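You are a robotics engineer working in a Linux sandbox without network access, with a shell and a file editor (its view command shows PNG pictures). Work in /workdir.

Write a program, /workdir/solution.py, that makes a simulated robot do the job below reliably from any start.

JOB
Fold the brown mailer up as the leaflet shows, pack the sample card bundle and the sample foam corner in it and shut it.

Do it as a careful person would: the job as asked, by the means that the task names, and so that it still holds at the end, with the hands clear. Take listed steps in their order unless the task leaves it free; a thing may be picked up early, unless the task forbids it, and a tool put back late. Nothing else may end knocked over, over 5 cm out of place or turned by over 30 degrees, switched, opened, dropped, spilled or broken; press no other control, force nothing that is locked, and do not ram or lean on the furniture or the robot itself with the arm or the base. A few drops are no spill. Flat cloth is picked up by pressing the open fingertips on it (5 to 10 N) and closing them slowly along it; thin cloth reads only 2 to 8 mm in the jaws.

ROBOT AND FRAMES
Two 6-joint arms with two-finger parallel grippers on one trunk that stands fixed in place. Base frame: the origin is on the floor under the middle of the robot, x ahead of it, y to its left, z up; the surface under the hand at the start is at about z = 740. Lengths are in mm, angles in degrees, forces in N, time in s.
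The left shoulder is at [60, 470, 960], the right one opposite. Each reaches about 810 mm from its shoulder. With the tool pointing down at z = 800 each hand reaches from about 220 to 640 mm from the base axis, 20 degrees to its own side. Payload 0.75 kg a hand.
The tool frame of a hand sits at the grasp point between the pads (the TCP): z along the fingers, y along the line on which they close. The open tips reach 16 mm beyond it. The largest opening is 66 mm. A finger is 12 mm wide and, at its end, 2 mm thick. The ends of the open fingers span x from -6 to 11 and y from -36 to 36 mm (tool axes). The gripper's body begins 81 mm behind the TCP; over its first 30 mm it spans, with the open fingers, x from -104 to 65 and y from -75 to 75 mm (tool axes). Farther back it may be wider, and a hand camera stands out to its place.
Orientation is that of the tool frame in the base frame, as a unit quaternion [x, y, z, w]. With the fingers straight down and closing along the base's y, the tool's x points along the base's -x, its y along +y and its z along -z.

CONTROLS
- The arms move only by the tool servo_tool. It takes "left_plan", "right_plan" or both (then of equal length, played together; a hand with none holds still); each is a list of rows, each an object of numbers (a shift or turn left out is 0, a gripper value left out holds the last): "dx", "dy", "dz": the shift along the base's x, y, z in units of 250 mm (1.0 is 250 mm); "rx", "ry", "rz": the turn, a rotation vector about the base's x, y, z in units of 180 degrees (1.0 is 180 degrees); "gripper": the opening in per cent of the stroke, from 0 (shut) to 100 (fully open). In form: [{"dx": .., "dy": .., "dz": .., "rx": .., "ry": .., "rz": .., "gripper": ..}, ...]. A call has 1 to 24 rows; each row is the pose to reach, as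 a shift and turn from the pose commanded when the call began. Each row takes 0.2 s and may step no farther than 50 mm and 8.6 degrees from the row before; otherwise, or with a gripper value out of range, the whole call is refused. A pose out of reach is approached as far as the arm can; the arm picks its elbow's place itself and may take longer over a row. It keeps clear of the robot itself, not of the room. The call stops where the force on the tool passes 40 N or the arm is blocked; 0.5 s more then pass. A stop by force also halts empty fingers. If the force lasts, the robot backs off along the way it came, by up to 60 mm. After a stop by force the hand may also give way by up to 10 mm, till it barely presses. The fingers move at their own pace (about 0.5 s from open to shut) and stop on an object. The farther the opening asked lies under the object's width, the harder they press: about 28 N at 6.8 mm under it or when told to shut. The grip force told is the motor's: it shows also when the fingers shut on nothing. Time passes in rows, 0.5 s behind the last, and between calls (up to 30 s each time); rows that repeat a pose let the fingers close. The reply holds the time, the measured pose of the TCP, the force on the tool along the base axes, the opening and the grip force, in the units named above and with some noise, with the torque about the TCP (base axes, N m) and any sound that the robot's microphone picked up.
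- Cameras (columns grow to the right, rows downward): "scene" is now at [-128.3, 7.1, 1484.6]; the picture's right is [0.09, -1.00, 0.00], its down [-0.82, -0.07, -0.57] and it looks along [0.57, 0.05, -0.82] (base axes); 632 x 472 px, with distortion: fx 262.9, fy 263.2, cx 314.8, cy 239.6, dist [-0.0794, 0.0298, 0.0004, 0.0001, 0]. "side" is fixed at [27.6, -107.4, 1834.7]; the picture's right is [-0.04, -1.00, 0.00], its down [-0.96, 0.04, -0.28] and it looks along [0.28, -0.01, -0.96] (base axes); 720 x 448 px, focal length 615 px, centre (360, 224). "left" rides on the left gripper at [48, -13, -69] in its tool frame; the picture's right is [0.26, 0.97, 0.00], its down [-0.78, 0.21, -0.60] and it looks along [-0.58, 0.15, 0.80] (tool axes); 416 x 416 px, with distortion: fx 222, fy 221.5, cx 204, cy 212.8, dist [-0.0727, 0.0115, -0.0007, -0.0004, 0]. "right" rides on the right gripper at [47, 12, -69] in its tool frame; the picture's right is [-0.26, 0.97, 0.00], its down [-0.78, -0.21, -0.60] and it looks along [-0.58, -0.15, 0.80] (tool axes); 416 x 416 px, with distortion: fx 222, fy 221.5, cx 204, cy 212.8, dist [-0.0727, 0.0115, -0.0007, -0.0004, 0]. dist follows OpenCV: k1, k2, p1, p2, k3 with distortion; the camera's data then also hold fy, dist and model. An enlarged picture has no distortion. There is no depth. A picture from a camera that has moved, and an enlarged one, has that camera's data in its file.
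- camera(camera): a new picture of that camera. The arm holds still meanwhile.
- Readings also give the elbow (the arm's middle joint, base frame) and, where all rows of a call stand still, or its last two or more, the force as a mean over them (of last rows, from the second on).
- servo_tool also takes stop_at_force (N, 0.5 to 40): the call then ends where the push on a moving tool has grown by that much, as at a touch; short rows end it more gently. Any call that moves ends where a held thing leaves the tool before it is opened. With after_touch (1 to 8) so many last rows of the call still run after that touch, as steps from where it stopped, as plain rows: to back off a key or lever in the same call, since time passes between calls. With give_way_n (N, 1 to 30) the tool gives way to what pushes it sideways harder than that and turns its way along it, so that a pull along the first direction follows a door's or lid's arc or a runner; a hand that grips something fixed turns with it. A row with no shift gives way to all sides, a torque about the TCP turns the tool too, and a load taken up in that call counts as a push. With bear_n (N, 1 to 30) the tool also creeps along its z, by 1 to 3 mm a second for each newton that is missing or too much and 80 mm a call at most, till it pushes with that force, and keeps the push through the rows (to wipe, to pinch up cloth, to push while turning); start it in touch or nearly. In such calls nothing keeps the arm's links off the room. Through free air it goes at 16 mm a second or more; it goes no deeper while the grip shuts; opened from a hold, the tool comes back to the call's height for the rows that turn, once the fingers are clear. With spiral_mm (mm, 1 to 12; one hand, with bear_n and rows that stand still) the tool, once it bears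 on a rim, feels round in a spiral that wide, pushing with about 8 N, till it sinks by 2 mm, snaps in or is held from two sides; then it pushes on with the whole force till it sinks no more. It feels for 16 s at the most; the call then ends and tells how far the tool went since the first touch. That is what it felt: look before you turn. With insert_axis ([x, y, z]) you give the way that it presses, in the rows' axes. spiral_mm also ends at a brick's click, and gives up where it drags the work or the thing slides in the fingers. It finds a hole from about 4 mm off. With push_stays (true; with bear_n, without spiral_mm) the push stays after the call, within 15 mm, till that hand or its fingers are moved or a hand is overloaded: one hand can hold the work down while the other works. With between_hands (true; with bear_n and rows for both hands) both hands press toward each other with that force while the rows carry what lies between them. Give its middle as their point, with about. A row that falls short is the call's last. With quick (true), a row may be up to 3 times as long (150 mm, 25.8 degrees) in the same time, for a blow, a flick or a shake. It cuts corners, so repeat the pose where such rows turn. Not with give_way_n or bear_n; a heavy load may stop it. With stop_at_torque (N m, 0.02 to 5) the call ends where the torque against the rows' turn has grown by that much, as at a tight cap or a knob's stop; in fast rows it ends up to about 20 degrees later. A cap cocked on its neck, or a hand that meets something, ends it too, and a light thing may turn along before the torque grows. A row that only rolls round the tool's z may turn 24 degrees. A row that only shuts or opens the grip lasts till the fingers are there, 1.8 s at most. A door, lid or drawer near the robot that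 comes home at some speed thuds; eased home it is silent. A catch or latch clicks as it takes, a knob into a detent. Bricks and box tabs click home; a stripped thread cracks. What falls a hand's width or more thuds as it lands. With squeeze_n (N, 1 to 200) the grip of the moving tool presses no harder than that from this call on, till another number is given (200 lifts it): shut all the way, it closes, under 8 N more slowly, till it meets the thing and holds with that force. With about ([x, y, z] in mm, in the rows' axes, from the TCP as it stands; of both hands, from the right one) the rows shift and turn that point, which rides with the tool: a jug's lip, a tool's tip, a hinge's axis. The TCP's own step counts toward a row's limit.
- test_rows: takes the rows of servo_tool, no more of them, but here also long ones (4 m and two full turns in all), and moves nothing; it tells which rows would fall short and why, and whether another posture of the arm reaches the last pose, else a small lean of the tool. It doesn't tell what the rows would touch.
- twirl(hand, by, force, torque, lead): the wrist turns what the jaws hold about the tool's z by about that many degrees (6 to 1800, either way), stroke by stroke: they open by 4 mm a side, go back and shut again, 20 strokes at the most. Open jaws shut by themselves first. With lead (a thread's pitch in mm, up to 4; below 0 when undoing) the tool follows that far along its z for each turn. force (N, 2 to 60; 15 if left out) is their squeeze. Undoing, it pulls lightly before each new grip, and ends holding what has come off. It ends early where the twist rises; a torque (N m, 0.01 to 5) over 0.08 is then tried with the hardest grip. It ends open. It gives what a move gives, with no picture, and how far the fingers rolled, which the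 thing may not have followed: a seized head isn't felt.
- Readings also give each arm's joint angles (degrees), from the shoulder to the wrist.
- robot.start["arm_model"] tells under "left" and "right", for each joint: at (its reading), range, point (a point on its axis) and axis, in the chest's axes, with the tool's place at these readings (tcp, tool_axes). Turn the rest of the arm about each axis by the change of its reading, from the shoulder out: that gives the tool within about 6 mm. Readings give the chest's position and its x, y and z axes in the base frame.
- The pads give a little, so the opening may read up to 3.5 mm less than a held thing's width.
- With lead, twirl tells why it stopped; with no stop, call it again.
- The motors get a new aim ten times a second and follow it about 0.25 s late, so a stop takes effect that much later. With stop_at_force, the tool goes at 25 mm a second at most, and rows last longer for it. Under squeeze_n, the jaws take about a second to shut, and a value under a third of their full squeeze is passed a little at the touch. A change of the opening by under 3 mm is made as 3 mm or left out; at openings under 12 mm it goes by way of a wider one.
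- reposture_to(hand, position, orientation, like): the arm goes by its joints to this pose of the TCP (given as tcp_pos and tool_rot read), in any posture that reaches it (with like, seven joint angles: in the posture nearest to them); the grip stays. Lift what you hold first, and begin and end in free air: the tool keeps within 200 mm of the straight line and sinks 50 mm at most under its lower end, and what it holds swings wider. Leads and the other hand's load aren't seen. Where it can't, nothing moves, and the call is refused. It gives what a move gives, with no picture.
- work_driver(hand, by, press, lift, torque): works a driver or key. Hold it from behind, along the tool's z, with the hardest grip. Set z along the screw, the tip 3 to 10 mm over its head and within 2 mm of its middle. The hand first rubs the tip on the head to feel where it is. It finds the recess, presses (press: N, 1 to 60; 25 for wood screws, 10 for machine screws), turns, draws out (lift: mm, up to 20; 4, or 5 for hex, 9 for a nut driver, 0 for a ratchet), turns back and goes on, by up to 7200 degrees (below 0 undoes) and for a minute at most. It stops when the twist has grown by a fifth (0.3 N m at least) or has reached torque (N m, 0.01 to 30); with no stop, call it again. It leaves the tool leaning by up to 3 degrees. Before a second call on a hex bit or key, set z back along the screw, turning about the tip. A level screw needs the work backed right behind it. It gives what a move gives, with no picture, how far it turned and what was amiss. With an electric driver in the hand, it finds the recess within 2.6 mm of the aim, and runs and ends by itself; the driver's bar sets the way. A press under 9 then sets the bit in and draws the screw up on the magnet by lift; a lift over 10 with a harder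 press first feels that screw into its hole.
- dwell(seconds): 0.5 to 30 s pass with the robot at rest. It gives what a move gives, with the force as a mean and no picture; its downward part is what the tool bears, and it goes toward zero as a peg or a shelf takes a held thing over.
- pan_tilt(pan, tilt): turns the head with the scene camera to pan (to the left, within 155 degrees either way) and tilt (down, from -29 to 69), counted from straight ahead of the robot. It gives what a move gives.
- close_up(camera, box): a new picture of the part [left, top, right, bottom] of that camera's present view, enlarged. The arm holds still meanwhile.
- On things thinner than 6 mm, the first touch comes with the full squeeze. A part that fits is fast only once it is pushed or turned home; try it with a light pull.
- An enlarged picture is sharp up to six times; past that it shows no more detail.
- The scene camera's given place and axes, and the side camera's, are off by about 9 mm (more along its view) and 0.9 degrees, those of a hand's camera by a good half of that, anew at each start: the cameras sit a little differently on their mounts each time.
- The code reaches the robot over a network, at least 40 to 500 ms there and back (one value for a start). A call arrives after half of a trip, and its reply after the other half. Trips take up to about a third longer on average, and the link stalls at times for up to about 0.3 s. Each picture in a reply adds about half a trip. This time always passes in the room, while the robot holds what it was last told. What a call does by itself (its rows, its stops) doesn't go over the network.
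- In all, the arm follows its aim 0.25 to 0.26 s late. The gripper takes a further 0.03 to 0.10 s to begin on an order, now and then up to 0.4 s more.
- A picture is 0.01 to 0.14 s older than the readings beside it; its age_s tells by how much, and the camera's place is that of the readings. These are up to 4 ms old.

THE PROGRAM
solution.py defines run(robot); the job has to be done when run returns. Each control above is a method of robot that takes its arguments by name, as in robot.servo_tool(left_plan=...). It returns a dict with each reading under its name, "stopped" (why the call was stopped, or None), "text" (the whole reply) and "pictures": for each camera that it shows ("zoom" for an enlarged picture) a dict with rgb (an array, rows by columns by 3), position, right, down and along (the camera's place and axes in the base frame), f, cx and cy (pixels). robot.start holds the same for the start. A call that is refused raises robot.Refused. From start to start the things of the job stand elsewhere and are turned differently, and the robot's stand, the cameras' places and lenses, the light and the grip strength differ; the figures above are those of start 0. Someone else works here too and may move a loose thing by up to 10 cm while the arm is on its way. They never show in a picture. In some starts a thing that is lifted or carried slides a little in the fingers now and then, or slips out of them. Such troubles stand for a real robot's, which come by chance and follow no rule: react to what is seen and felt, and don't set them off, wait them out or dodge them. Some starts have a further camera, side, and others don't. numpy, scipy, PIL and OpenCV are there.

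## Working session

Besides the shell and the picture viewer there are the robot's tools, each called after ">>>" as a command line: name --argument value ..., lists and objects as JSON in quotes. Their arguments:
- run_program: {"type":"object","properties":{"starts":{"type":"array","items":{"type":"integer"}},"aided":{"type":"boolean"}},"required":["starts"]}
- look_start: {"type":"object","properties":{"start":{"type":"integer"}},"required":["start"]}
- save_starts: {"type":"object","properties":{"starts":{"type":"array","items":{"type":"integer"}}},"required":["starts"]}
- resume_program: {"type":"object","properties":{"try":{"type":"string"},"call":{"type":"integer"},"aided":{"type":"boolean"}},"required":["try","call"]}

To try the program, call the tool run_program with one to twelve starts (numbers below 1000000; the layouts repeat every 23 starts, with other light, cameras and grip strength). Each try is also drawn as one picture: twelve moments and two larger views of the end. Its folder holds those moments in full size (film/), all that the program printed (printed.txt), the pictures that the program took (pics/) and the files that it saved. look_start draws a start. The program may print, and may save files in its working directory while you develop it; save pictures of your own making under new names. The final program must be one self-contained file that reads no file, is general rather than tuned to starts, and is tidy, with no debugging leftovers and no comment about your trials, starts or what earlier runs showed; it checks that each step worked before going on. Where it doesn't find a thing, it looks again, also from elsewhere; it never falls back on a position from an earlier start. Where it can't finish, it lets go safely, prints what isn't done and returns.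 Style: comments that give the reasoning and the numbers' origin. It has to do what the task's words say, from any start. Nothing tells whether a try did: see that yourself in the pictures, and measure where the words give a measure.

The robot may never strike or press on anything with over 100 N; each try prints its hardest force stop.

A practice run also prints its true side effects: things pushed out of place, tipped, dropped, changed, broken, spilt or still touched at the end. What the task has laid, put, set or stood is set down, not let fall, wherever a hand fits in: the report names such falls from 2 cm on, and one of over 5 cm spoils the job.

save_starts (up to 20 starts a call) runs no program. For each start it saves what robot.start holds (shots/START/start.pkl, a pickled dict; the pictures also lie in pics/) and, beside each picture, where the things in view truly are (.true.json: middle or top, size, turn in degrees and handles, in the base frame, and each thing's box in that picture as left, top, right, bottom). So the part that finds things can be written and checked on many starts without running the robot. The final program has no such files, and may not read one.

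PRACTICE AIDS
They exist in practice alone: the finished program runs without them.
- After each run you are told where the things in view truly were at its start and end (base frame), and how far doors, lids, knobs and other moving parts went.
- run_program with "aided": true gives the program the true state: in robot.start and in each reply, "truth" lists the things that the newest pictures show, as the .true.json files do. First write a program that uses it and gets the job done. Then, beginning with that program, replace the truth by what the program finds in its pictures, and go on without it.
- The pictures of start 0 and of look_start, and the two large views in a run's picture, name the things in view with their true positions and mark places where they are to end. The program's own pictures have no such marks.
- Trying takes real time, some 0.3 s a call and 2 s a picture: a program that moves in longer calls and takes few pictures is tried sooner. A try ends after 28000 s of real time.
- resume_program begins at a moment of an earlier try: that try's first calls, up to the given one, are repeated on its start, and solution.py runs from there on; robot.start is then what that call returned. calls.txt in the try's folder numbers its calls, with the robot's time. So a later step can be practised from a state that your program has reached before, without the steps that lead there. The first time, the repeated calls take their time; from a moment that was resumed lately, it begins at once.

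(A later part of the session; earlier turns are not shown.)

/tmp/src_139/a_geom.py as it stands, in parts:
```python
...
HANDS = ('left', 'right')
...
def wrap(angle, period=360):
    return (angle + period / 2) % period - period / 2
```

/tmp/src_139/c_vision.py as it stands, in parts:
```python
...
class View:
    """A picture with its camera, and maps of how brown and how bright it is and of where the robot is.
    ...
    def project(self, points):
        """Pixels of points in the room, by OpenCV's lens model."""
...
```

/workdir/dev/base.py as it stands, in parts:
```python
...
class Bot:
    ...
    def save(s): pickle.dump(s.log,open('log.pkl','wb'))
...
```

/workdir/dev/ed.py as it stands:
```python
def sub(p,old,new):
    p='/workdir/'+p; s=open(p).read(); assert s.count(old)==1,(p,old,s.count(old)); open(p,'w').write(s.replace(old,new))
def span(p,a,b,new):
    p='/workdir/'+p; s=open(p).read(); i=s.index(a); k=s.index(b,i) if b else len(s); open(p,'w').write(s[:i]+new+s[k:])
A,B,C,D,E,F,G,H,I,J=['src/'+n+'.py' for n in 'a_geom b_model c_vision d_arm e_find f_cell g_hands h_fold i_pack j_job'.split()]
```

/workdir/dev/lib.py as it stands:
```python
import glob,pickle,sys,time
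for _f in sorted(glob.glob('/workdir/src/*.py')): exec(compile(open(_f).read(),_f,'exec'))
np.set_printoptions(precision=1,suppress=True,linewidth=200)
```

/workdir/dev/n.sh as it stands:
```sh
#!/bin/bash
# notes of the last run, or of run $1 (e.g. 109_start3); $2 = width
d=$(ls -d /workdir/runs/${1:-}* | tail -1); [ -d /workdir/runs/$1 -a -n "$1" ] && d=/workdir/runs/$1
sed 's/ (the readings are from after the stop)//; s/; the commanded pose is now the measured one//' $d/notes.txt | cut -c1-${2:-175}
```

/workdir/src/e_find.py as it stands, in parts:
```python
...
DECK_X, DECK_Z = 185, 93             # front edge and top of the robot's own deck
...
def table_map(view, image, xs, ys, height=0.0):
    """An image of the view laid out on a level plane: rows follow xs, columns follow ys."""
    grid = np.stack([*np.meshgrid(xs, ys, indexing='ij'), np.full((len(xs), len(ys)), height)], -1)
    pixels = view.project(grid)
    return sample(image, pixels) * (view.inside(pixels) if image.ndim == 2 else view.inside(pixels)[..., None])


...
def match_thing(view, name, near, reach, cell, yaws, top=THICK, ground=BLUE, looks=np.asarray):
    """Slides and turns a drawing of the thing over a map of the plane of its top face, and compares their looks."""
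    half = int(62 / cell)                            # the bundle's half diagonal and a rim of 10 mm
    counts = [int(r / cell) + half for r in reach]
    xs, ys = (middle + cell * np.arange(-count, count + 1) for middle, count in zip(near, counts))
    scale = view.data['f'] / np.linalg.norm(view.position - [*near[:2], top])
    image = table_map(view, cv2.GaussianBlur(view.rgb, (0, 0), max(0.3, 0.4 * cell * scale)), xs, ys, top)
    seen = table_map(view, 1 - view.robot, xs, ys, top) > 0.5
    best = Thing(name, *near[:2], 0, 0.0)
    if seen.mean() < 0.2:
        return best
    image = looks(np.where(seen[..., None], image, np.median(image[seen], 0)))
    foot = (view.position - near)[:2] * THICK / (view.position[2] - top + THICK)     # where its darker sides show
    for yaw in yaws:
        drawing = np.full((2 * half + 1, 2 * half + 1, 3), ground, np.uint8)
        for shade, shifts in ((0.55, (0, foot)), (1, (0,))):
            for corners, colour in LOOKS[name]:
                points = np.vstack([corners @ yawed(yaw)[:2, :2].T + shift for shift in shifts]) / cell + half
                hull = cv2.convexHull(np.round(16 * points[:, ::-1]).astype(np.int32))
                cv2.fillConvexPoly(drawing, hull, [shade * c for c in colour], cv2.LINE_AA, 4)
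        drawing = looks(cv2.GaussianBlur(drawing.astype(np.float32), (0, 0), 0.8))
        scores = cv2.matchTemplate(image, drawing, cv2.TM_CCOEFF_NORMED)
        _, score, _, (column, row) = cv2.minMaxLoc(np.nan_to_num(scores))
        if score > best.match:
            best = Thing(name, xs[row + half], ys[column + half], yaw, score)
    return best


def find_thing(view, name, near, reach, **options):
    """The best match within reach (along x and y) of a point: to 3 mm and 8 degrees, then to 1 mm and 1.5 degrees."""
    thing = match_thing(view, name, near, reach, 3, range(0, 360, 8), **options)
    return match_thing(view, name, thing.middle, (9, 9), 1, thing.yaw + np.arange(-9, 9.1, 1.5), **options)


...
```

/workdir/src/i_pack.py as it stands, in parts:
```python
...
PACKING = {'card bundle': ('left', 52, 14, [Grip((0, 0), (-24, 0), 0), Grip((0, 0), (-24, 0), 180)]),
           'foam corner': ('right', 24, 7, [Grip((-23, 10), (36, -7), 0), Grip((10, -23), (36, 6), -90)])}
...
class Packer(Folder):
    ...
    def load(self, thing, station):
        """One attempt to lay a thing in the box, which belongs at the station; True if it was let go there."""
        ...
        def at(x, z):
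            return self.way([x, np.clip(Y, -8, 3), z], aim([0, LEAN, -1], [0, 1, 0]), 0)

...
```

```bash
cd /workdir; cp /tmp/solution_139.py solution.py; dev/n.sh 140_start3 130 | grep -v ' look '
```

```text
    pick card bundle [-1.  0.  0.] 0.0 0.94
    gripped 49.2 [-427.7   19.9    2.9]
    down 49.2 [-319.8  -79.6    4.6]
shove card bundle 28.316666666666666 True
    pick foam corner [-2. -3.  0.] 2.0 0.89
    gripped 22.0 [369.9 -23.7   3.8]
    down 16.0 [367.1 -82.7   4.6]
shove foam corner 28.716666666666665 True
CK shoved 585
    drag (-75, -24, 65) (75, -24, 65)
  glance card 0 [346. -20.] 90 0.44 [([92.0, 378.0], -1.0)]
  glance card 1 [346. -20.] 90 0.44 [([92.0, 378.0], -1.0)]
  glance card 2 [213. 444.] 10 0.37 [([92.0, 378.0], -1.0)]
  glance card 3 [213. 297.] 16 0.37 [([92.0, 378.0], -1.0)]
  glance card 4 [223. 444.] 337 0.39 [([92.0, 378.0], -1.0)]
  glance card 5 [328.   8.] 209 0.38 [([92.0, 378.0], -1.0)]
  glance card 6 [ 190. -519.] 200 0.32 [([92.0, 378.0], -1.0)]
  glance card 7 [ 216. -369.] 173 0.43 [([92.0, 378.0], -1.0)]
  glance card 8 [ 492. -442.] 258 0.39 [([92.0, 378.0], -1.0)]
  glance card 9 [332.  15.] 274 0.41 [([92.0, 378.0], -1.0)]
    inspected [55.2  8.9  0. ] 90.4 0.29
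  glance card 0 [346. -20.] 90 0.44 [([92.0, 378.0], -1.0)]
  glance card 1 [346. -20.] 90 0.44 [([92.0, 378.0], -1.0)]
  glance card 2 [213. 445.] 10 0.36 [([92.0, 378.0], -1.0)]
  glance card 3 [210. 297.] 20 0.38 [([92.0, 378.0], -1.0)]
  glance card 4 [223. 444.] 337 0.39 [([92.0, 378.0], -1.0)]
  glance card 5 [328.   9.] 209 0.38 [([92.0, 378.0], -1.0)]
  glance card 6 [ 197. -516.] 196 0.33 [([92.0, 378.0], -1.0)]
  glance card 7 [ 213. -368.] 171 0.43 [([92.0, 378.0], -1.0)]
  glance card 8 [ 492. -443.] 254 0.36 [([92.0, 378.0], -1.0)]
  glance card 9 [332.  16.] 274 0.41 [([92.0, 378.0], -1.0)]
    inspected [55.2  9.9  0. ] 90.36 0.29
  glance card 0 [346. -20.] 90 0.44 [([92.0, 378.0], -1.0)]
  glance card 1 [346. -20.] 90 0.44 [([92.0, 378.0], -1.0)]
  glance card 2 [212. 445.] 10 0.35 [([92.0, 378.0], -1.0)]
  glance card 3 [209. 298.] 17 0.38 [([92.0, 378.0], -1.0)]
  glance card 4 [223. 443.] 337 0.39 [([92.0, 378.0], -1.0)]
  glance card 5 [327.  11.] 209 0.38 [([92.0, 378.0], -1.0)]
  glance card 6 [ 190. -519.] 200 0.33 [([92.0, 378.0], -1.0)]
  glance card 7 [ 214. -371.] 175 0.43 [([92.0, 378.0], -1.0)]
  glance card 8 [ 491. -438.] 270 0.39 [([92.0, 378.0], -1.0)]
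  glance card 9 [332.  15.] 274 0.41 [([92.0, 378.0], -1.0)]
    inspected [55.2 10.9  0. ] 91.86 0.29
  glance card 0 [346. -20.] 90 0.44 [([92.0, 378.0], -1.0)]
  glance card 1 [346. -20.] 90 0.44 [([92.0, 378.0], -1.0)]
  glance card 2 [211. 444.] 12 0.36 [([92.0, 378.0], -1.0)]
  glance card 3 [213. 299.] 16 0.38 [([92.0, 378.0], -1.0)]
  glance card 4 [223. 442.] 337 0.4 [([92.0, 378.0], -1.0)]
  glance card 5 [333.   4.] 269 0.39 [([92.0, 378.0], -1.0)]
  glance card 6 [ 194. -517.] 196 0.32 [([92.0, 378.0], -1.0)]
  glance card 7 [200.  45.] 9 0.36 [([92.0, 378.0], -1.0)]
  glance card 8 [ 491. -438.] 264 0.39 [([92.0, 378.0], -1.0)]
  glance card 9 [332.  12.] 275 0.4 [([92.0, 378.0], -1.0)]
    inspected [56.2  9.9  0. ] 90.36 0.29
  glance card 0 [346. -20.] 90 0.44 [([92.0, 378.0], -1.0)]
  glance card 1 [346. -20.] 90 0.44 [([92.0, 378.0], -1.0)]
  glance card 2 [211. 444.] 12 0.37 [([92.0, 378.0], -1.0)]
  glance card 3 [209. 298.] 19 0.39 [([92.0, 378.0], -1.0)]
  glance card 4 [223. 442.] 337 0.39 [([92.0, 378.0], -1.0)]
  glance card 5 [327.  11.] 209 0.38 [([92.0, 378.0], -1.0)]
  glance card 6 [ 193. -517.] 196 0.35 [([92.0, 378.0], -1.0)]
  glance card 7 [210.  46.] 9 0.34 [([92.0, 378.0], -1.0)]
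  glance card 8 [ 492. -436.] 281 0.36 [([92.0, 378.0], -1.0)]
  glance card 9 [332.  15.] 274 0.41 [([92.0, 378.0], -1.0)]
    inspected [55.2  9.9  0. ] 90.36 0.3
  glance card 0 [346. -20.] 90 0.44 [([92.0, 378.0], -1.0)]
  glance card 1 [346. -20.] 90 0.44 [([92.0, 378.0], -1.0)]
  glance card 2 [213. 444.] 10 0.36 [([92.0, 378.0], -1.0)]
  glance card 3 [209. 297.] 20 0.38 [([92.0, 378.0], -1.0)]
  glance card 4 [223. 442.] 337 0.4 [([92.0, 378.0], -1.0)]
  glance card 5 [328.   8.] 209 0.38 [([92.0, 378.0], -1.0)]
  glance card 6 [ 189. -520.] 200 0.33 [([92.0, 378.0], -1.0)]
  glance card 7 [ 210. -371.] 175 0.42 [([92.0, 378.0], -1.0)]
  glance card 8 [ 486. -440.] 266 0.38 [([92.0, 378.0], -1.0)]
  glance card 9 [332.  14.] 274 0.41 [([92.0, 378.0], -1.0)]
    inspected [55.2 10.9  0. ] 90.36 0.29
  glance card 0 [346. -20.] 90 0.44 [([92.0, 378.0], -1.0)]
  glance card 1 [346. -20.] 90 0.44 [([92.0, 378.0], -1.0)]
  glance card 2 [212. 444.] 11 0.36 [([92.0, 378.0], -1.0)]
  glance card 3 [212. 298.] 17 0.38 [([92.0, 378.0], -1.0)]
  glance card 4 [223. 444.] 337 0.4 [([92.0, 378.0], -1.0)]
  glance card 5 [328.  10.] 209 0.38 [([92.0, 378.0], -1.0)]
  glance card 6 [ 200. -514.] 191 0.33 [([92.0, 378.0], -1.0)]
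  glance card 7 [ 215. -369.] 172 0.38 [([92.0, 378.0], -1.0)]
  glance card 8 [ 261. -421.] 282 0.32 [([92.0, 378.0], -1.0)]
  glance card 9 [332.  16.] 274 0.41 [([92.0, 378.0], -1.0)]
    inspected [55.2  9.9  0. ] 90.36 0.29
  glance card 0 [346. -20.] 90 0.44 [([92.0, 378.0], -1.0)]
  glance card 1 [346. -20.] 90 0.44 [([92.0, 378.0], -1.0)]
  glance card 2 [212. 443.] 10 0.35 [([92.0, 378.0], -1.0)]
  glance card 3 [213. 297.] 17 0.37 [([92.0, 378.0], -1.0)]
  glance card 4 [223. 442.] 337 0.4 [([92.0, 378.0], -1.0)]
  glance card 5 [327.   9.] 209 0.38 [([92.0, 378.0], -1.0)]
  glance card 6 [ 195. -515.] 192 0.32 [([92.0, 378.0], -1.0)]
  glance card 7 [ 215. -371.] 174 0.43 [([92.0, 378.0], -1.0)]
  glance card 8 [ 493. -438.] 273 0.37 [([92.0, 378.0], -1.0)]
  glance card 9 [329.  19.] 209 0.38 [([92.0, 378.0], -1.0)]
    inspected [56.2  8.9  0. ] 90.36 0.29
  glance card 0 [346. -20.] 90 0.44 [([92.0, 378.0], -1.0)]
  glance card 1 [346. -20.] 90 0.44 [([92.0, 378.0], -1.0)]
  glance card 2 [213. 444.] 11 0.36 [([92.0, 378.0], -1.0)]
  glance card 3 [211. 296.] 17 0.37 [([92.0, 378.0], -1.0)]
  glance card 4 [223. 443.] 337 0.39 [([92.0, 378.0], -1.0)]
  glance card 5 [327.   9.] 209 0.38 [([92.0, 378.0], -1.0)]
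  glance card 6 [ 192. -518.] 197 0.31 [([92.0, 378.0], -1.0)]
  glance card 7 [ 213. -371.] 175 0.45 [([92.0, 378.0], -1.0)]
  glance card 8 [ 494. -432.] 274 0.39 [([92.0, 378.0], -1.0)]
  glance card 9 [332.  16.] 274 0.41 [([92.0, 378.0], -1.0)]
    inspected [55.2 10.9  0. ] 90.35 0.3
FAILED the card bundle is not in the box
```

```bash
cd /workdir/dev; cat > /tmp/m1.py <<'EOF'
from lib import *
from PIL import Image, ImageDraw
L=pickle.load(open('/workdir/runs/140_start3/log.pkl','rb'))
out=[];seen=0
for k,p in L:
    if k in HANDS and p['n']>590 and seen<6:
        seen+=1
        if seen not in (1,2,5,6): continue
        pos,ax,(P,R)=p['mounts'][k]; v=View(p).at(P+R@pos,R@ax)
        im=Image.fromarray(np.uint8(np.clip(255*(np.asarray(p['rgb'])/255.)**0.6,0,255))).resize((624,624)); d=ImageDraw.Draw(im)
        for x in (150,175,200,225,250):
            pts=v.project(np.array([[x,y,0] for y in np.linspace(P[1]-120,P[1]+120,9)]))*1.5
            for q in pts: d.ellipse([q[0]-1.5,q[1]-1.5,q[0]+1.5,q[1]+1.5],fill='yellow')
            d.text(tuple(pts[-1]),str(x),fill='red')
        out.append(im)
W=Image.new('RGB',(1248,1248))
for i,im in enumerate(out): W.paste(im,(i%2*624,i//2*624))
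W.save('/workdir/v/edge.png')
EOF
PYTHONPATH=. python3 /tmp/m1.py
```

```text
Traceback (most recent call last):
  File "/tmp/m1.py", line 1, in <module>
    from lib import *
  File "/workdir/dev/lib.py", line 2, in <module>
    for _f in sorted(glob.glob('/workdir/src/*.py')): exec(compile(open(_f).read(),_f,'exec'))
                                                      ~~~~^^^^^^^^^^^^^^^^^^^^^^^^^^^^^^^^^^^^
  File "/workdir/src/a_geom.py", line 21, in <module>
    import cv2
ModuleNotFoundError: No module named 'cv2'
```

View /workdir/v/edge.png

```text
The path /workdir/v/edge.png does not exist. Please provide a valid path.
```

```bash
cd /workdir/dev; PYTHONPATH=.:$PYTHONPATH python3 /tmp/m1.py
```

```text
(no output)
```

View /workdir/v/edge.png

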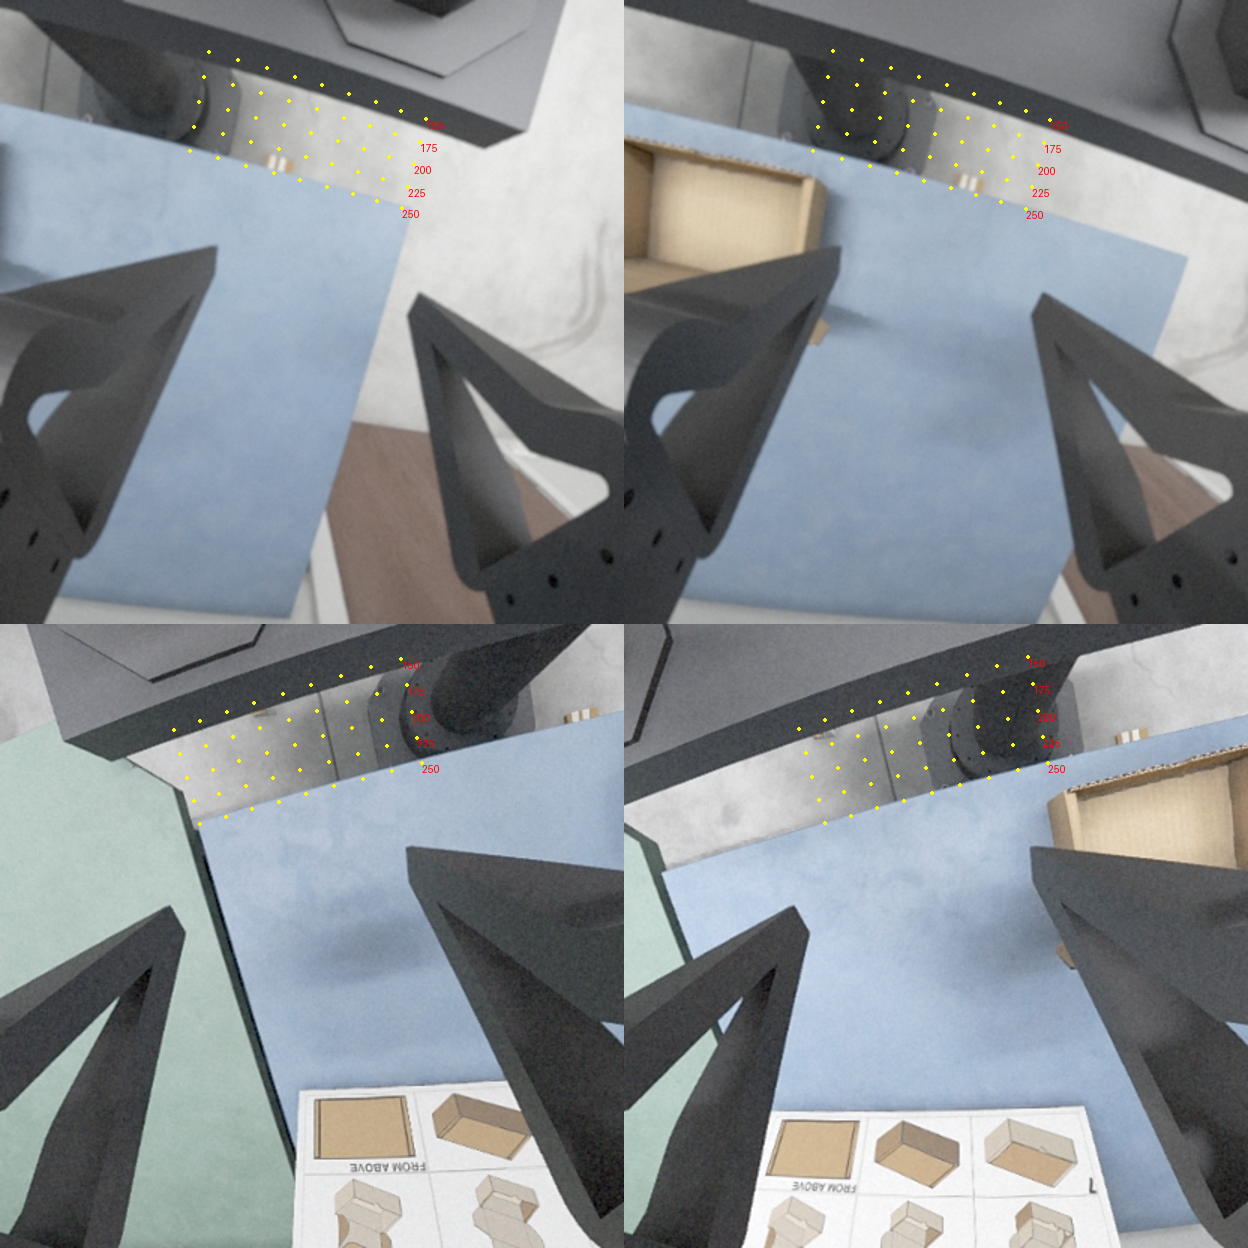

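```bash
cd /workdir; grep -h '^CK left' runs/115_start10/notes.txt; printf "import sys; sys.path.insert(0,'/workdir/dev')\nfrom r1 import *\ndef run(robot): t5(robot,'115_start10:left',[(195,300,-100),(195,-380,-70)])\n" > solution.py
```

```text
CK left 617
```

>>> resume_program --try "115_start10" --call 617 --aided true

```text
start 10: the program ran to its end; ended at 1830 s after 429 calls; force stops 2, the hardest at 40 N; side effects: none; picture: runs/141_start10/film.png
truly, at the start (base frame, mm): brown mailer middle [312.0, -55.0, 741.0], turned -58.0 degrees; sample card bundle middle [401.0, 231.0, 748.0], turned -147.0 degrees; brown mailer inside top [316.0, -53.0, 743.0], turned -58.0 degrees; sample foam corner middle [317.0, -408.0, 748.0], turned -80.0 degrees; brown mailer left back ear middle [326.0, 88.0, 741.0], turned to 0.0 degrees (shut 90.0, open 0.0); brown mailer back wall middle [388.0, -9.0, 741.0], turned to -0.0 degrees (shut 90.0, open 0.0); brown mailer left lid wing middle [406.0, 126.0, 741.0], turned to 0.0 degrees (shut 90.0, open 0.0); brown mailer left outer wall middle [247.0, 51.0, 741.0], turned to -0.0 degrees (shut 90.0, open 0.0); brown mailer left wall top middle [229.0, 81.0, 741.0], turned to 0.0 degrees (shut 90.0, open 0.0); brown mailer lid middle [461.0, 36.0, 741.0], turned to -0.0 degrees (shut 90.0, open 0.0); brown mailer left inner wall middle [211.0, 110.0, 741.0], turned to 0.0 degrees (shut 90.0, open 0.0); brown mailer right front ear middle [299.0, -198.0, 741.0], turned to -0.0 degrees (shut 90.0, open 0.0); brown mailer right outer wall middle [378.0, -161.0, 741.0], turned to -0.0 degrees (shut 90.0, open 0.0); brown mailer right wall top middle [396.0, -191.0, 741.0], turned to 0.0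 degrees (shut 90.0, open 0.0); brown mailer left front ear middle [178.0, -3.0, 741.0], turned to -0.0 degrees (shut 90.0, open 0.0); brown mailer front wall middle [238.0, -101.0, 741.0], turned to 0.0 degrees (shut 90.0, open 0.0)
truly, at the end (base frame, mm): brown mailer middle [338.0, 8.0, 742.0], turned -90.0 degrees; sample card bundle middle [196.0, 297.0, 748.0], turned -100.0 degrees; brown mailer inside top [342.0, 8.0, 743.0], turned -90.0 degrees; sample foam corner middle [217.0, -352.0, 748.0], turned -69.0 degrees; brown mailer left lid wing middle [398.0, 113.0, 860.0], turned to -2.4 degrees (shut 90.0, open 0.0); mailer leaflet middle [605.0, -372.0, 873.0], turned -91.0 degrees; brown mailer right lid wing middle [398.0, -97.0, 860.0], turned to -1.3 degrees (shut 90.0, open 0.0); brown mailer left wall top middle [338.0, 98.0, 804.0], turned to 94.9 degrees (shut 90.0, open 0.0); brown mailer left outer wall middle [338.0, 101.0, 773.0], turned to 89.6 degrees (shut 90.0, open 0.0); brown mailer left front ear middle [306.0, 98.0, 772.0], turned to 89.5 degrees (shut 90.0, open 0.0); brown mailer right wall top middle [338.0, -82.0, 804.0], turned to 93.5 degrees (shut 90.0, open 0.0); brown mailer left inner wall middle [338.0, 95.0, 773.0], turned to 85.4 degrees (shut 90.0, open 0.0); brown mailer left back ear middle [369.0, 98.0, 772.0], turned to 89.5 degrees (shut 90.0, open 0.0); brown mailer right outer wall middle [338.0, -86.0, 773.0], turned to 89.6 degrees (shut 90.0, open 0.0); brown mailer right front ear middle [307.0, -82.0, 772.0], turned to 89.5 degrees (shut 90.0, open 0.0); brown mailer right inner wall middle [338.0, -78.0, 773.0], turned to 85.9 degrees (shut 90.0, open 0.0)
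truly, parts that move: brown mailer left back ear turns from 90 (shut) to 0 (open) degrees: 0 at the start, -2.1 to 155.5 on the way, 89.5 at the end; brown mailer back wall turns from 90 (shut) to 0 (open) degrees: -0 at the start, -0.4 to 125.7 on the way, 89.4 at the end; brown mailer left lid wing turns from 90 (shut) to 0 (open) degrees: 0 at the start, -13.9 to 47.1 on the way, -2.4 at the end; brown mailer left outer wall turns from 90 (shut) to 0 (open) degrees: -0 at the start, -0 to 90.5 on the way, 89.6 at the end; brown mailer left wall top turns from 90 (shut) to 0 (open) degrees: 0 at the start, -0.4 to 95.1 on the way, 94.9 at the end; brown mailer lid turns from 90 (shut) to 0 (open) degrees: -0 at the start, -14.1 to 22.4 on the way, -1.7 at the end; brown mailer left inner wall turns from 90 (shut) to 0 (open) degrees: 0 at the start, 0 to 134.2 on the way, 85.4 at the end; brown mailer right front ear turns from 90 (shut) to 0 (open) degrees: -0 at the start, -21.5 to 169.1 on the way, 89.5 at the end
FAILED the card bundle is not in the box
```

```bash
cd /workdir; cp /tmp/solution_139.py solution.py; dev/n.sh 141_start10 130 | grep -v ' look ' | head -70
```

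```text
    pick card bundle [2. 1. 0.] 0.0 0.96
    gripped 49.5 [-390.9  -12.5    4.9]
    down 49.2 [-288.4  -74.6    5. ]
shove card bundle 28.341666666666665 True
    pick foam corner [ 3. -1.  0.] 0.0 0.88
    gripped 22.1 [396.3 -69.6   2.1]
    down 15.9 [367.8 -85.3   4.7]
shove foam corner 26.872104221542845 True
CK shoved 666
    drag (-75, -24, 65) (75, -24, 65)
  glance card 0 [237. 531.] 272 0.26 [([196.0, 297.0], -100.0)]
  glance card 1 [238. 529.] 272 0.26 [([196.0, 297.0], -100.0)]
  glance card 2 [201. 294.] 262 0.5 [([196.0, 297.0], -100.0)]
  glance card 3 [200. 294.] 260 0.53 [([196.0, 297.0], -100.0)]
  glance card 4 [637. 535.] 229 0.33 [([196.0, 297.0], -100.0)]
  glance card 5 [326.   8.] 209 0.38 [([196.0, 297.0], -100.0)]
  glance card 6 [ 208. -349.] 290 0.34 [([196.0, 297.0], -100.0)]
  glance card 7 [ 208. -349.] 290 0.35 [([196.0, 297.0], -100.0)]
  glance card 8 [ 625. -584.] 234 0.42 [([196.0, 297.0], -100.0)]
  glance card 9 [329.  18.] 209 0.41 [([196.0, 297.0], -100.0)]
    inspected [54.1 15.7  0. ] 91.16 0.29
  glance card 0 [237. 532.] 272 0.26 [([196.0, 297.0], -100.0)]
  glance card 1 [237. 532.] 272 0.27 [([196.0, 297.0], -100.0)]
  glance card 2 [201. 295.] 261 0.49 [([196.0, 297.0], -100.0)]
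  glance card 3 [200. 294.] 261 0.54 [([196.0, 297.0], -100.0)]
  glance card 4 [549. 501.] 200 0.32 [([196.0, 297.0], -100.0)]
  glance card 5 [327.   7.] 209 0.37 [([196.0, 297.0], -100.0)]
  glance card 6 [ 284. -451.] 16 0.31 [([196.0, 297.0], -100.0)]
  glance card 7 [ 208. -349.] 291 0.35 [([196.0, 297.0], -100.0)]
  glance card 8 [ 624. -584.] 234 0.42 [([196.0, 297.0], -100.0)]
  glance card 9 [327.  18.] 209 0.41 [([196.0, 297.0], -100.0)]
    inspected [55.1 13.7  0. ] 91.16 0.29
  glance card 0 [237. 531.] 272 0.26 [([196.0, 297.0], -100.0)]
  glance card 1 [238. 529.] 272 0.27 [([196.0, 297.0], -100.0)]
  glance card 2 [201. 295.] 261 0.49 [([196.0, 297.0], -100.0)]
  glance card 3 [200. 295.] 260 0.52 [([196.0, 297.0], -100.0)]
  glance card 4 [637. 536.] 231 0.32 [([196.0, 297.0], -100.0)]
  glance card 5 [326.   9.] 209 0.37 [([196.0, 297.0], -100.0)]
  glance card 6 [ 285. -452.] 2 0.31 [([196.0, 297.0], -100.0)]
  glance card 7 [ 209. -348.] 290 0.35 [([196.0, 297.0], -100.0)]
  glance card 8 [ 625. -584.] 234 0.42 [([196.0, 297.0], -100.0)]
  glance card 9 [328.  19.] 209 0.41 [([196.0, 297.0], -100.0)]
    inspected [54.1 14.7  0. ] 91.16 0.29
  glance card 0 [237. 532.] 272 0.26 [([196.0, 297.0], -100.0)]
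  glance card 1 [238. 529.] 272 0.27 [([196.0, 297.0], -100.0)]
  glance card 2 [201. 294.] 261 0.49 [([196.0, 297.0], -100.0)]
  glance card 3 [200. 295.] 260 0.52 [([196.0, 297.0], -100.0)]
  glance card 4 [635. 534.] 229 0.33 [([196.0, 297.0], -100.0)]
  glance card 5 [327.   9.] 209 0.38 [([196.0, 297.0], -100.0)]
  glance card 6 [ 283. -451.] 16 0.31 [([196.0, 297.0], -100.0)]
  glance card 7 [ 209. -349.] 291 0.35 [([196.0, 297.0], -100.0)]
  glance card 8 [ 624. -585.] 234 0.43 [([196.0, 297.0], -100.0)]
  glance card 9 [327.  19.] 209 0.41 [([196.0, 297.0], -100.0)]
    inspected [54.1 14.7  0. ] 89.66 0.29
  glance card 0 [237. 532.] 272 0.26 [([196.0, 297.0], -100.0)]
  glance card 1 [237. 531.] 272 0.27 [([196.0, 297.0], -100.0)]
  glance card 2 [202. 295.] 261 0.49 [([196.0, 297.0], -100.0)]
  glance card 3 [200. 295.] 259 0.52 [([196.0, 297.0], -100.0)]
  glance card 4 [637. 535.] 226 0.33 [([196.0, 297.0], -100.0)]
  glance card 5 [326.   9.] 209 0.38 [([196.0, 297.0], -100.0)]
  glance card 6 [ 208. -350.] 290 0.34 [([196.0, 297.0], -100.0)]
  glance card 7 [ 208. -349.] 291 0.35 [([196.0, 297.0], -100.0)]
  glance card 8 [ 624. -584.] 232 0.42 [([196.0, 297.0], -100.0)]
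  glance card 9 [328.  17.] 209 0.42 [([196.0, 297.0], -100.0)]
    inspected [54.1 15.7  0. ] 91.15 0.28
  glance card 0 [237. 531.] 272 0.27 [([196.0, 297.0], -100.0)]
  glance card 1 [237. 532.] 272 0.27 [([196.0, 297.0], -100.0)]
  glance card 2 [202. 295.] 260 0.49 [([196.0, 297.0], -100.0)]
  glance card 3 [201. 294.] 260 0.52 [([196.0, 297.0], -100.0)]
  glance card 4 [551. 501.] 196 0.32 [([196.0, 297.0], -100.0)]
```

```bash
cd /workdir; cmp solution.py /tmp/solution_139.py && echo restored; cd dev; sed -i "s#140_start3#141_start10#; s#p\['n'\]>590#p['n']>672#" /tmp/m1.py; PYTHONPATH=.:$PYTHONPATH python3 /tmp/m1.py; cd ..; dev/n.sh 141_start10 150 | grep STOP; sed -n '/^class View/,/^def /p' src/c_vision.py | head -90
```

```text
restored
class View:
    """A picture with its camera, and maps of how brown and how bright it is and of where the robot is.

    Brown is red less blue over the brightness, which a shadow hardly changes: it is 0.14 on the board, 0 on grey and
    white, and -0.08 on the blue table top. The thresholds on it lie between these.
    """

    def __init__(self, picture, gains=(1, 1, 1)):
        self.data = picture
        self.position = picture['position'] - TABLE
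        self.axes = Rotation.from_matrix(np.c_[picture['right'], picture['down'], picture['along']]).as_matrix()
        self.rgb = cv2.GaussianBlur(picture['rgb'] * np.float32(gains), (0, 0), 0.7)
        self.size = np.array(self.rgb.shape[1::-1])
        self.bright = self.rgb.sum(2)
        self.brown = (self.rgb[..., 0] - self.rgb[..., 2]) / (self.bright + 60)
        # The robot is black or dark grey, while board and table keep their tint in a shadow.
        dark = (self.bright < 130) | ((self.bright < 260) & (np.ptp(self.rgb, axis=2) < 0.04 * self.bright + 3))
        dark &= (self.brown > -0.045) & (self.brown < 0.07)
        kernel = np.ones((5, 5), np.uint8)
        wide = cv2.morphologyEx(dark.astype(np.uint8), cv2.MORPH_OPEN, kernel)      # thin dark lines are edges
        self.robot = cv2.dilate(wide, kernel).astype(np.float32)

    def at(self, position, axes):
        """The same picture with its camera in another pose."""
        view = object.__new__(View)
        view.__dict__.update(self.__dict__, position=position, axes=axes)
        return view

    def moved(self, change):
        """The same picture with its camera shifted by change[:3] and turned by change[3:]."""
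        return self.at(self.position + change[:3], spin(change[3:]) @ self.axes)

    def project(self, points):
        """Pixels of points in the room, by OpenCV's lens model."""
        d = (np.asarray(points, float) - self.position) @ self.axes
        depth = np.maximum(d[..., 2], 0.4 * np.linalg.norm(d, axis=-1))     # keeps what is behind out of the picture
        x, y = d[..., 0] / depth, d[..., 1] / depth
        if 'dist' in self.data:
            k1, k2, p1, p2, k3 = self.data['dist']
            r2 = x * x + y * y
            gain = 1 + r2 * (k1 + r2 * (k2 + r2 * k3))
            x, y = (x * gain + 2 * p1 * x * y + p2 * (r2 + 2 * x * x),
                    y * gain + 2 * p2 * x * y + p1 * (r2 + 2 * y * y))
        f = self.data['f']
        return np.stack([self.data['cx'] + f * x, self.data['cy'] + self.data.get('fy', f) * y], -1)

    def scale(self, mailer):
        """Pixels per mm at the mailer."""
        return self.data['f'] / np.linalg.norm(self.position - mailer.world([0, 0, 0]))

    def evidence(self):
        """+1 where the picture is brown, -1 where it is not, and 0 on the robot."""
        return np.clip((self.brown - 0.06) / 0.05, -1, 1) * (1 - self.robot)

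    def covered(self, outlines):
        """The pixels that some polygons in the room cover."""
        mask = np.zeros(self.brown.shape, np.uint8)
        for points in outlines:
            cv2.fillPoly(mask, [np.int32(self.project(points).round())], 1)
        return mask

    def inside(self, pixels):
        return ((pixels > 2) & (pixels < self.size - 3)).all(-1)


def sample(image, pixels):
```

View /workdir/v/edge.png

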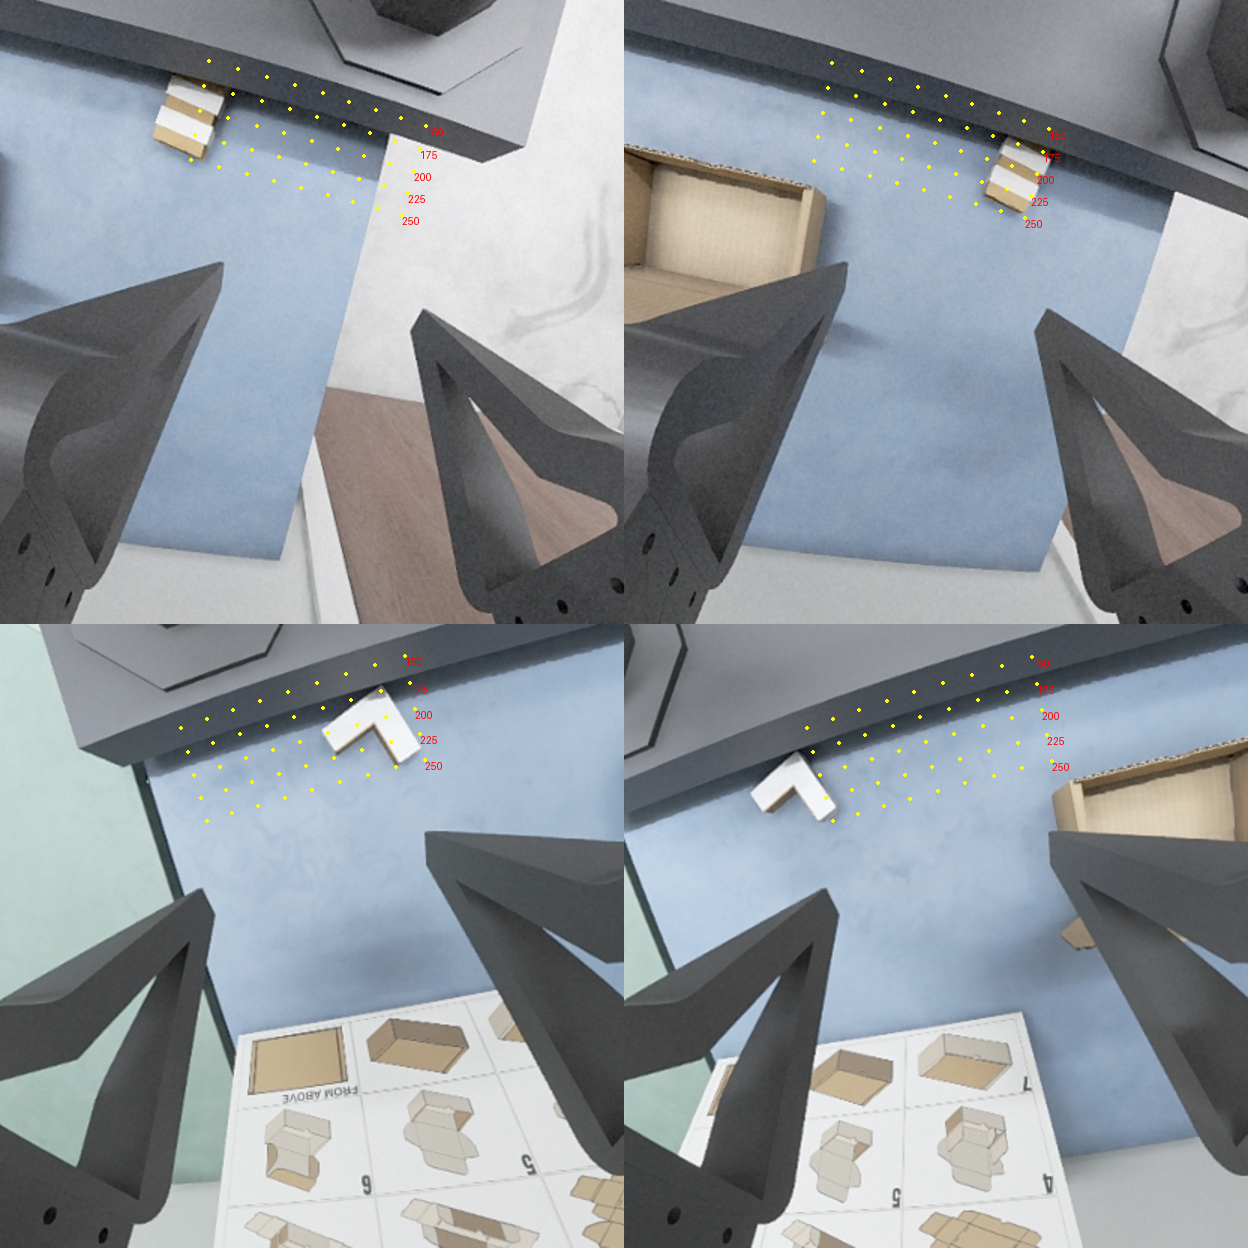

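```bash
cd /workdir/dev; cat > /tmp/e1.py <<'EOF'
from ed import *
sub(E, '''    seen = table_map(view, 1 - view.robot, xs, ys, top) > 0.5
''', '''    # The deck hides a row if the line of sight passes behind its front edge, at its underside or at its top.
    past = np.min([xs + (view.position[0] - xs) * (z - top) / (view.position[2] - top) for z in (40, DECK_Z)], 0)
    seen = (table_map(view, 1 - view.robot, xs, ys, top) > 0.5) & (past > DECK_X)[:, None]
''')
EOF
PYTHONPATH=.:$PYTHONPATH python3 /tmp/e1.py
cat > /tmp/m2.py <<'EOF'
from lib import *
for run,n0 in (('141_start10',672),('140_start3',590)):
  L=pickle.load(open('/workdir/runs/%s/log.pkl'%run,'rb')); seen=0
  for k,p in L:
    if k in HANDS and p['n']>n0 and seen<8:
        seen+=1
        pos,ax,(P,R)=p['mounts'][k]; v=View(p).at(P+R@pos,R@ax); strip=seen in(1,2,5,6)
        out=[]
        for name in PACKING:
            for looks in (np.asarray,hues):
                t=find_thing(v,name,np.array([210 if strip else 430,P[1],0]),(70 if strip else 200,240),looks=looks)
                out.append('%s %d %d %d %.2f'%(name[0],*t.middle[:2],wrap(t.yaw),t.match))
        print(run,k,'strip' if strip else 'fwd',round(P[1]),' | '.join(out))
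EOF
OMP_NUM_THREADS=1 PYTHONPATH=.:$PYTHONPATH python3 /tmp/m2.py
```

```text
141_start10 left strip 420 c 201 293 -99 0.48 | c 207 293 78 0.58 | f 190 593 145 0.37 | f 219 308 54 0.60
141_start10 left strip 199 c 200 293 -99 0.51 | c 207 293 78 0.59 | f 239 409 134 0.36 | f 218 308 40 0.58
141_start10 left fwd 421 c 637 535 -131 0.33 | c 257 300 -75 0.46 | f 637 545 67 0.49 | f 250 290 -74 0.57
141_start10 left fwd 200 c 326 8 -151 0.38 | c 231 291 -97 0.66 | f 547 383 -45 0.57 | f 479 289 3 0.57
141_start10 right strip -419 c 284 -451 15 0.31 | c 284 -453 174 0.46 | f 221 -351 -69 0.60 | f 221 -352 -69 0.73
141_start10 right strip -200 c 208 -349 -69 0.35 | c 261 -162 16 0.44 | f 221 -352 -69 0.64 | f 221 -354 -69 0.75
141_start10 right fwd -420 c 625 -584 -126 0.42 | c 573 -365 153 0.76 | f 506 -315 152 0.53 | f 587 -372 -67 0.62
141_start10 right fwd -201 c 329 17 -151 0.41 | c 580 -246 150 0.65 | f 516 -312 136 0.58 | f 575 -234 141 0.72
140_start3 left strip 419 c 213 444 9 0.40 | c 216 395 1 0.60 | f 210 545 -94 0.37 | f 201 389 153 0.49
140_start3 left strip 199 c 210 296 17 0.42 | c 217 248 0 0.60 | f 211 395 -91 0.47 | f 208 238 176 0.54
140_start3 left fwd 422 c 223 443 -23 0.41 | c 223 387 -164 0.62 | f 319 213 13 0.47 | f 232 395 -49 0.55
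140_start3 left fwd 199 c 328 8 -151 0.38 | c 223 223 -147 0.55 | f 231 448 -44 0.50 | f 227 240 -49 0.57
140_start3 right strip -419 c 196 -516 -164 0.32 | c 213 -465 -178 0.51 | f 192 -514 40 0.38 | f 186 -522 132 0.47
140_start3 right strip -199 c 215 -370 175 0.48 | c 217 8 0 0.50 | f 205 -369 92 0.50 | f 210 -1 179 0.47
140_start3 right fwd -420 c 492 -442 -102 0.39 | c 397 -434 171 0.39 | f 629 -382 -118 0.52 | f 504 -445 -96 0.51
140_start3 right fwd -201 c 332 15 -86 0.41 | c 223 -245 -15 0.44 | f 634 -244 131 0.58 | f 311 -333 -43 0.49
```

```bash
cd /workdir; ls; cmp solution.py /tmp/solution_139.py && echo same; wc -l src/*; diff -r src /tmp/src_139 | head -300
```

```text
dev
mont.py
pics
runs
shots
solution.py
src
start0
v
same
    77 src/a_geom.py
   115 src/b_model.py
   217 src/c_vision.py
   296 src/d_arm.py
   237 src/e_find.py
   179 src/f_cell.py
   129 src/g_hands.py
   570 src/h_fold.py
   307 src/i_pack.py
   336 src/j_job.py
  2463 total
diff -r src/e_find.py /tmp/src_139/e_find.py
104,106d103
< # The outside of a finger, a wedge that stands 27 mm out from its pad at the root.
< FINGER_RIM = np.array([(2.5 + side * half, y, z) for half, y, z in ((6, 2, 16), (24, 27, -42), (29, 27, -57))
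<                        for side in (-1, 1)])
140,144c137,138
<         corners, spare = way.p + HAND_CORNERS @ way.R.T, 0
<         if way.opening:                              # open fingers stand out, and a last look may yet shift the grip
<             fingers = [(FINGER_RIM + [0, way.opening / 2, 0]) * [1, side, 1] for side in (-1, 1)]
<             corners, spare = np.vstack([corners, way.p + np.vstack(fingers) @ way.R.T]), 6
<         return min(self.off_leaflet(corners), (corners[:, ::2] - [DECK_X, DECK_Z]).max(1).min() - spare)
---
>         corners = way.p + HAND_CORNERS @ way.R.T
>         return min(self.off_leaflet(corners), (corners[:, ::2] - [DECK_X, DECK_Z]).max(1).min())
193,195c187
<     # The deck hides a row if the line of sight passes behind its front edge, at its underside or at its top.
<     past = np.min([xs + (view.position[0] - xs) * (z - top) / (view.position[2] - top) for z in (40, DECK_Z)], 0)
<     seen = (table_map(view, 1 - view.robot, xs, ys, top) > 0.5) & (past > DECK_X)[:, None]
---
>     seen = table_map(view, 1 - view.robot, xs, ys, top) > 0.5
diff -r src/i_pack.py /tmp/src_139/i_pack.py
18,19d17
< # Spots on top of each thing, 12 mm in from its corners.
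< ENDS = {'card bundle': list(itertools.product((-13, 13), (-33, 33))), 'foam corner': [(-23, 23), (-23, -23), (23, -23)]}
35,36c33
<         arms standing aside. After that the hands' cameras look down on each part of the table in turn, beginning with
<         the strip that the deck hides from the scene camera.
---
>         arms standing aside. After that the hands' cameras look down on each part of the table in turn.
45,46d41
<         # For each part: the hand's x and its forward lean, and the middle and the reach in x of what it then sees.
<         parts = (340, -0.45, 210, 70), (300, 0, 430, 200)
48,50c43,44
<             for (x, lean, middle, reach), y in itertools.product(parts, -SIDE[hand] * np.array([420, 200])):
<                 # The fingers stay over the upright lid's 235 mm.
<                 self.swing(**{hand: Way([x, y, 290], aim([lean, 0, -1], [-1, 0, 0]), OPEN)})
---
>             for y in -SIDE[hand] * np.array([200, 420]):
>                 self.swing(**{hand: Way([300, y, 290], DOWN, OPEN)})      # over the upright lid's 235 mm
53c47
<                 yield find_thing(view, name, np.array([middle, y, 0]), (reach, 240))
---
>                 yield find_thing(view, name, np.array([430, y, 0]), (200, 240))
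75,76c69
<         short = wrap(goal.yaw - thing.yaw)
<         first = self.approach(thing, grip, lean) + [self.grip_way(thing, grip, lean, lift, OPEN) for lift in (40, 0)]
---
>         short, first = wrap(goal.yaw - thing.yaw), self.approach(thing, grip, lean)
82c75
<             margin = self.comfort(hand, first + ways)
---
>             margin = self.comfort(hand, first + [self.grip_way(thing, grip, lean, 0)] + ways)
160,164c153,155
<         hand, onward = PACKING[thing.name][0], unit(goal.middle - thing.middle)
<         # Drawn by its leading end, a thing follows straight; by the deck, that is the end which stands out.
<         ends = thing.world([(*end, THICK) for end in ENDS[thing.name]])
<         start = ends[np.argmax(ends @ onward - 10 * np.maximum(DECK_X + 25 - ends[:, 0], 0))]
<         end = start + 80 * onward
---
>         hand, _, _, grips = PACKING[thing.name]
>         start = thing.world(grips[0].spot) + THICK * UP
>         end = start + 80 * unit(goal.middle - thing.middle)
166c157
<         stops = (start + 100 * UP, 0), (start + 10 * UP, 0), (start, 6), (end, 6), (end + 70 * UP, 0)
---
>         stops = (start + 70 * UP, 0), (start + 10 * UP, 0), (start, 6), (end, 6), (end + 70 * UP, 0)
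```

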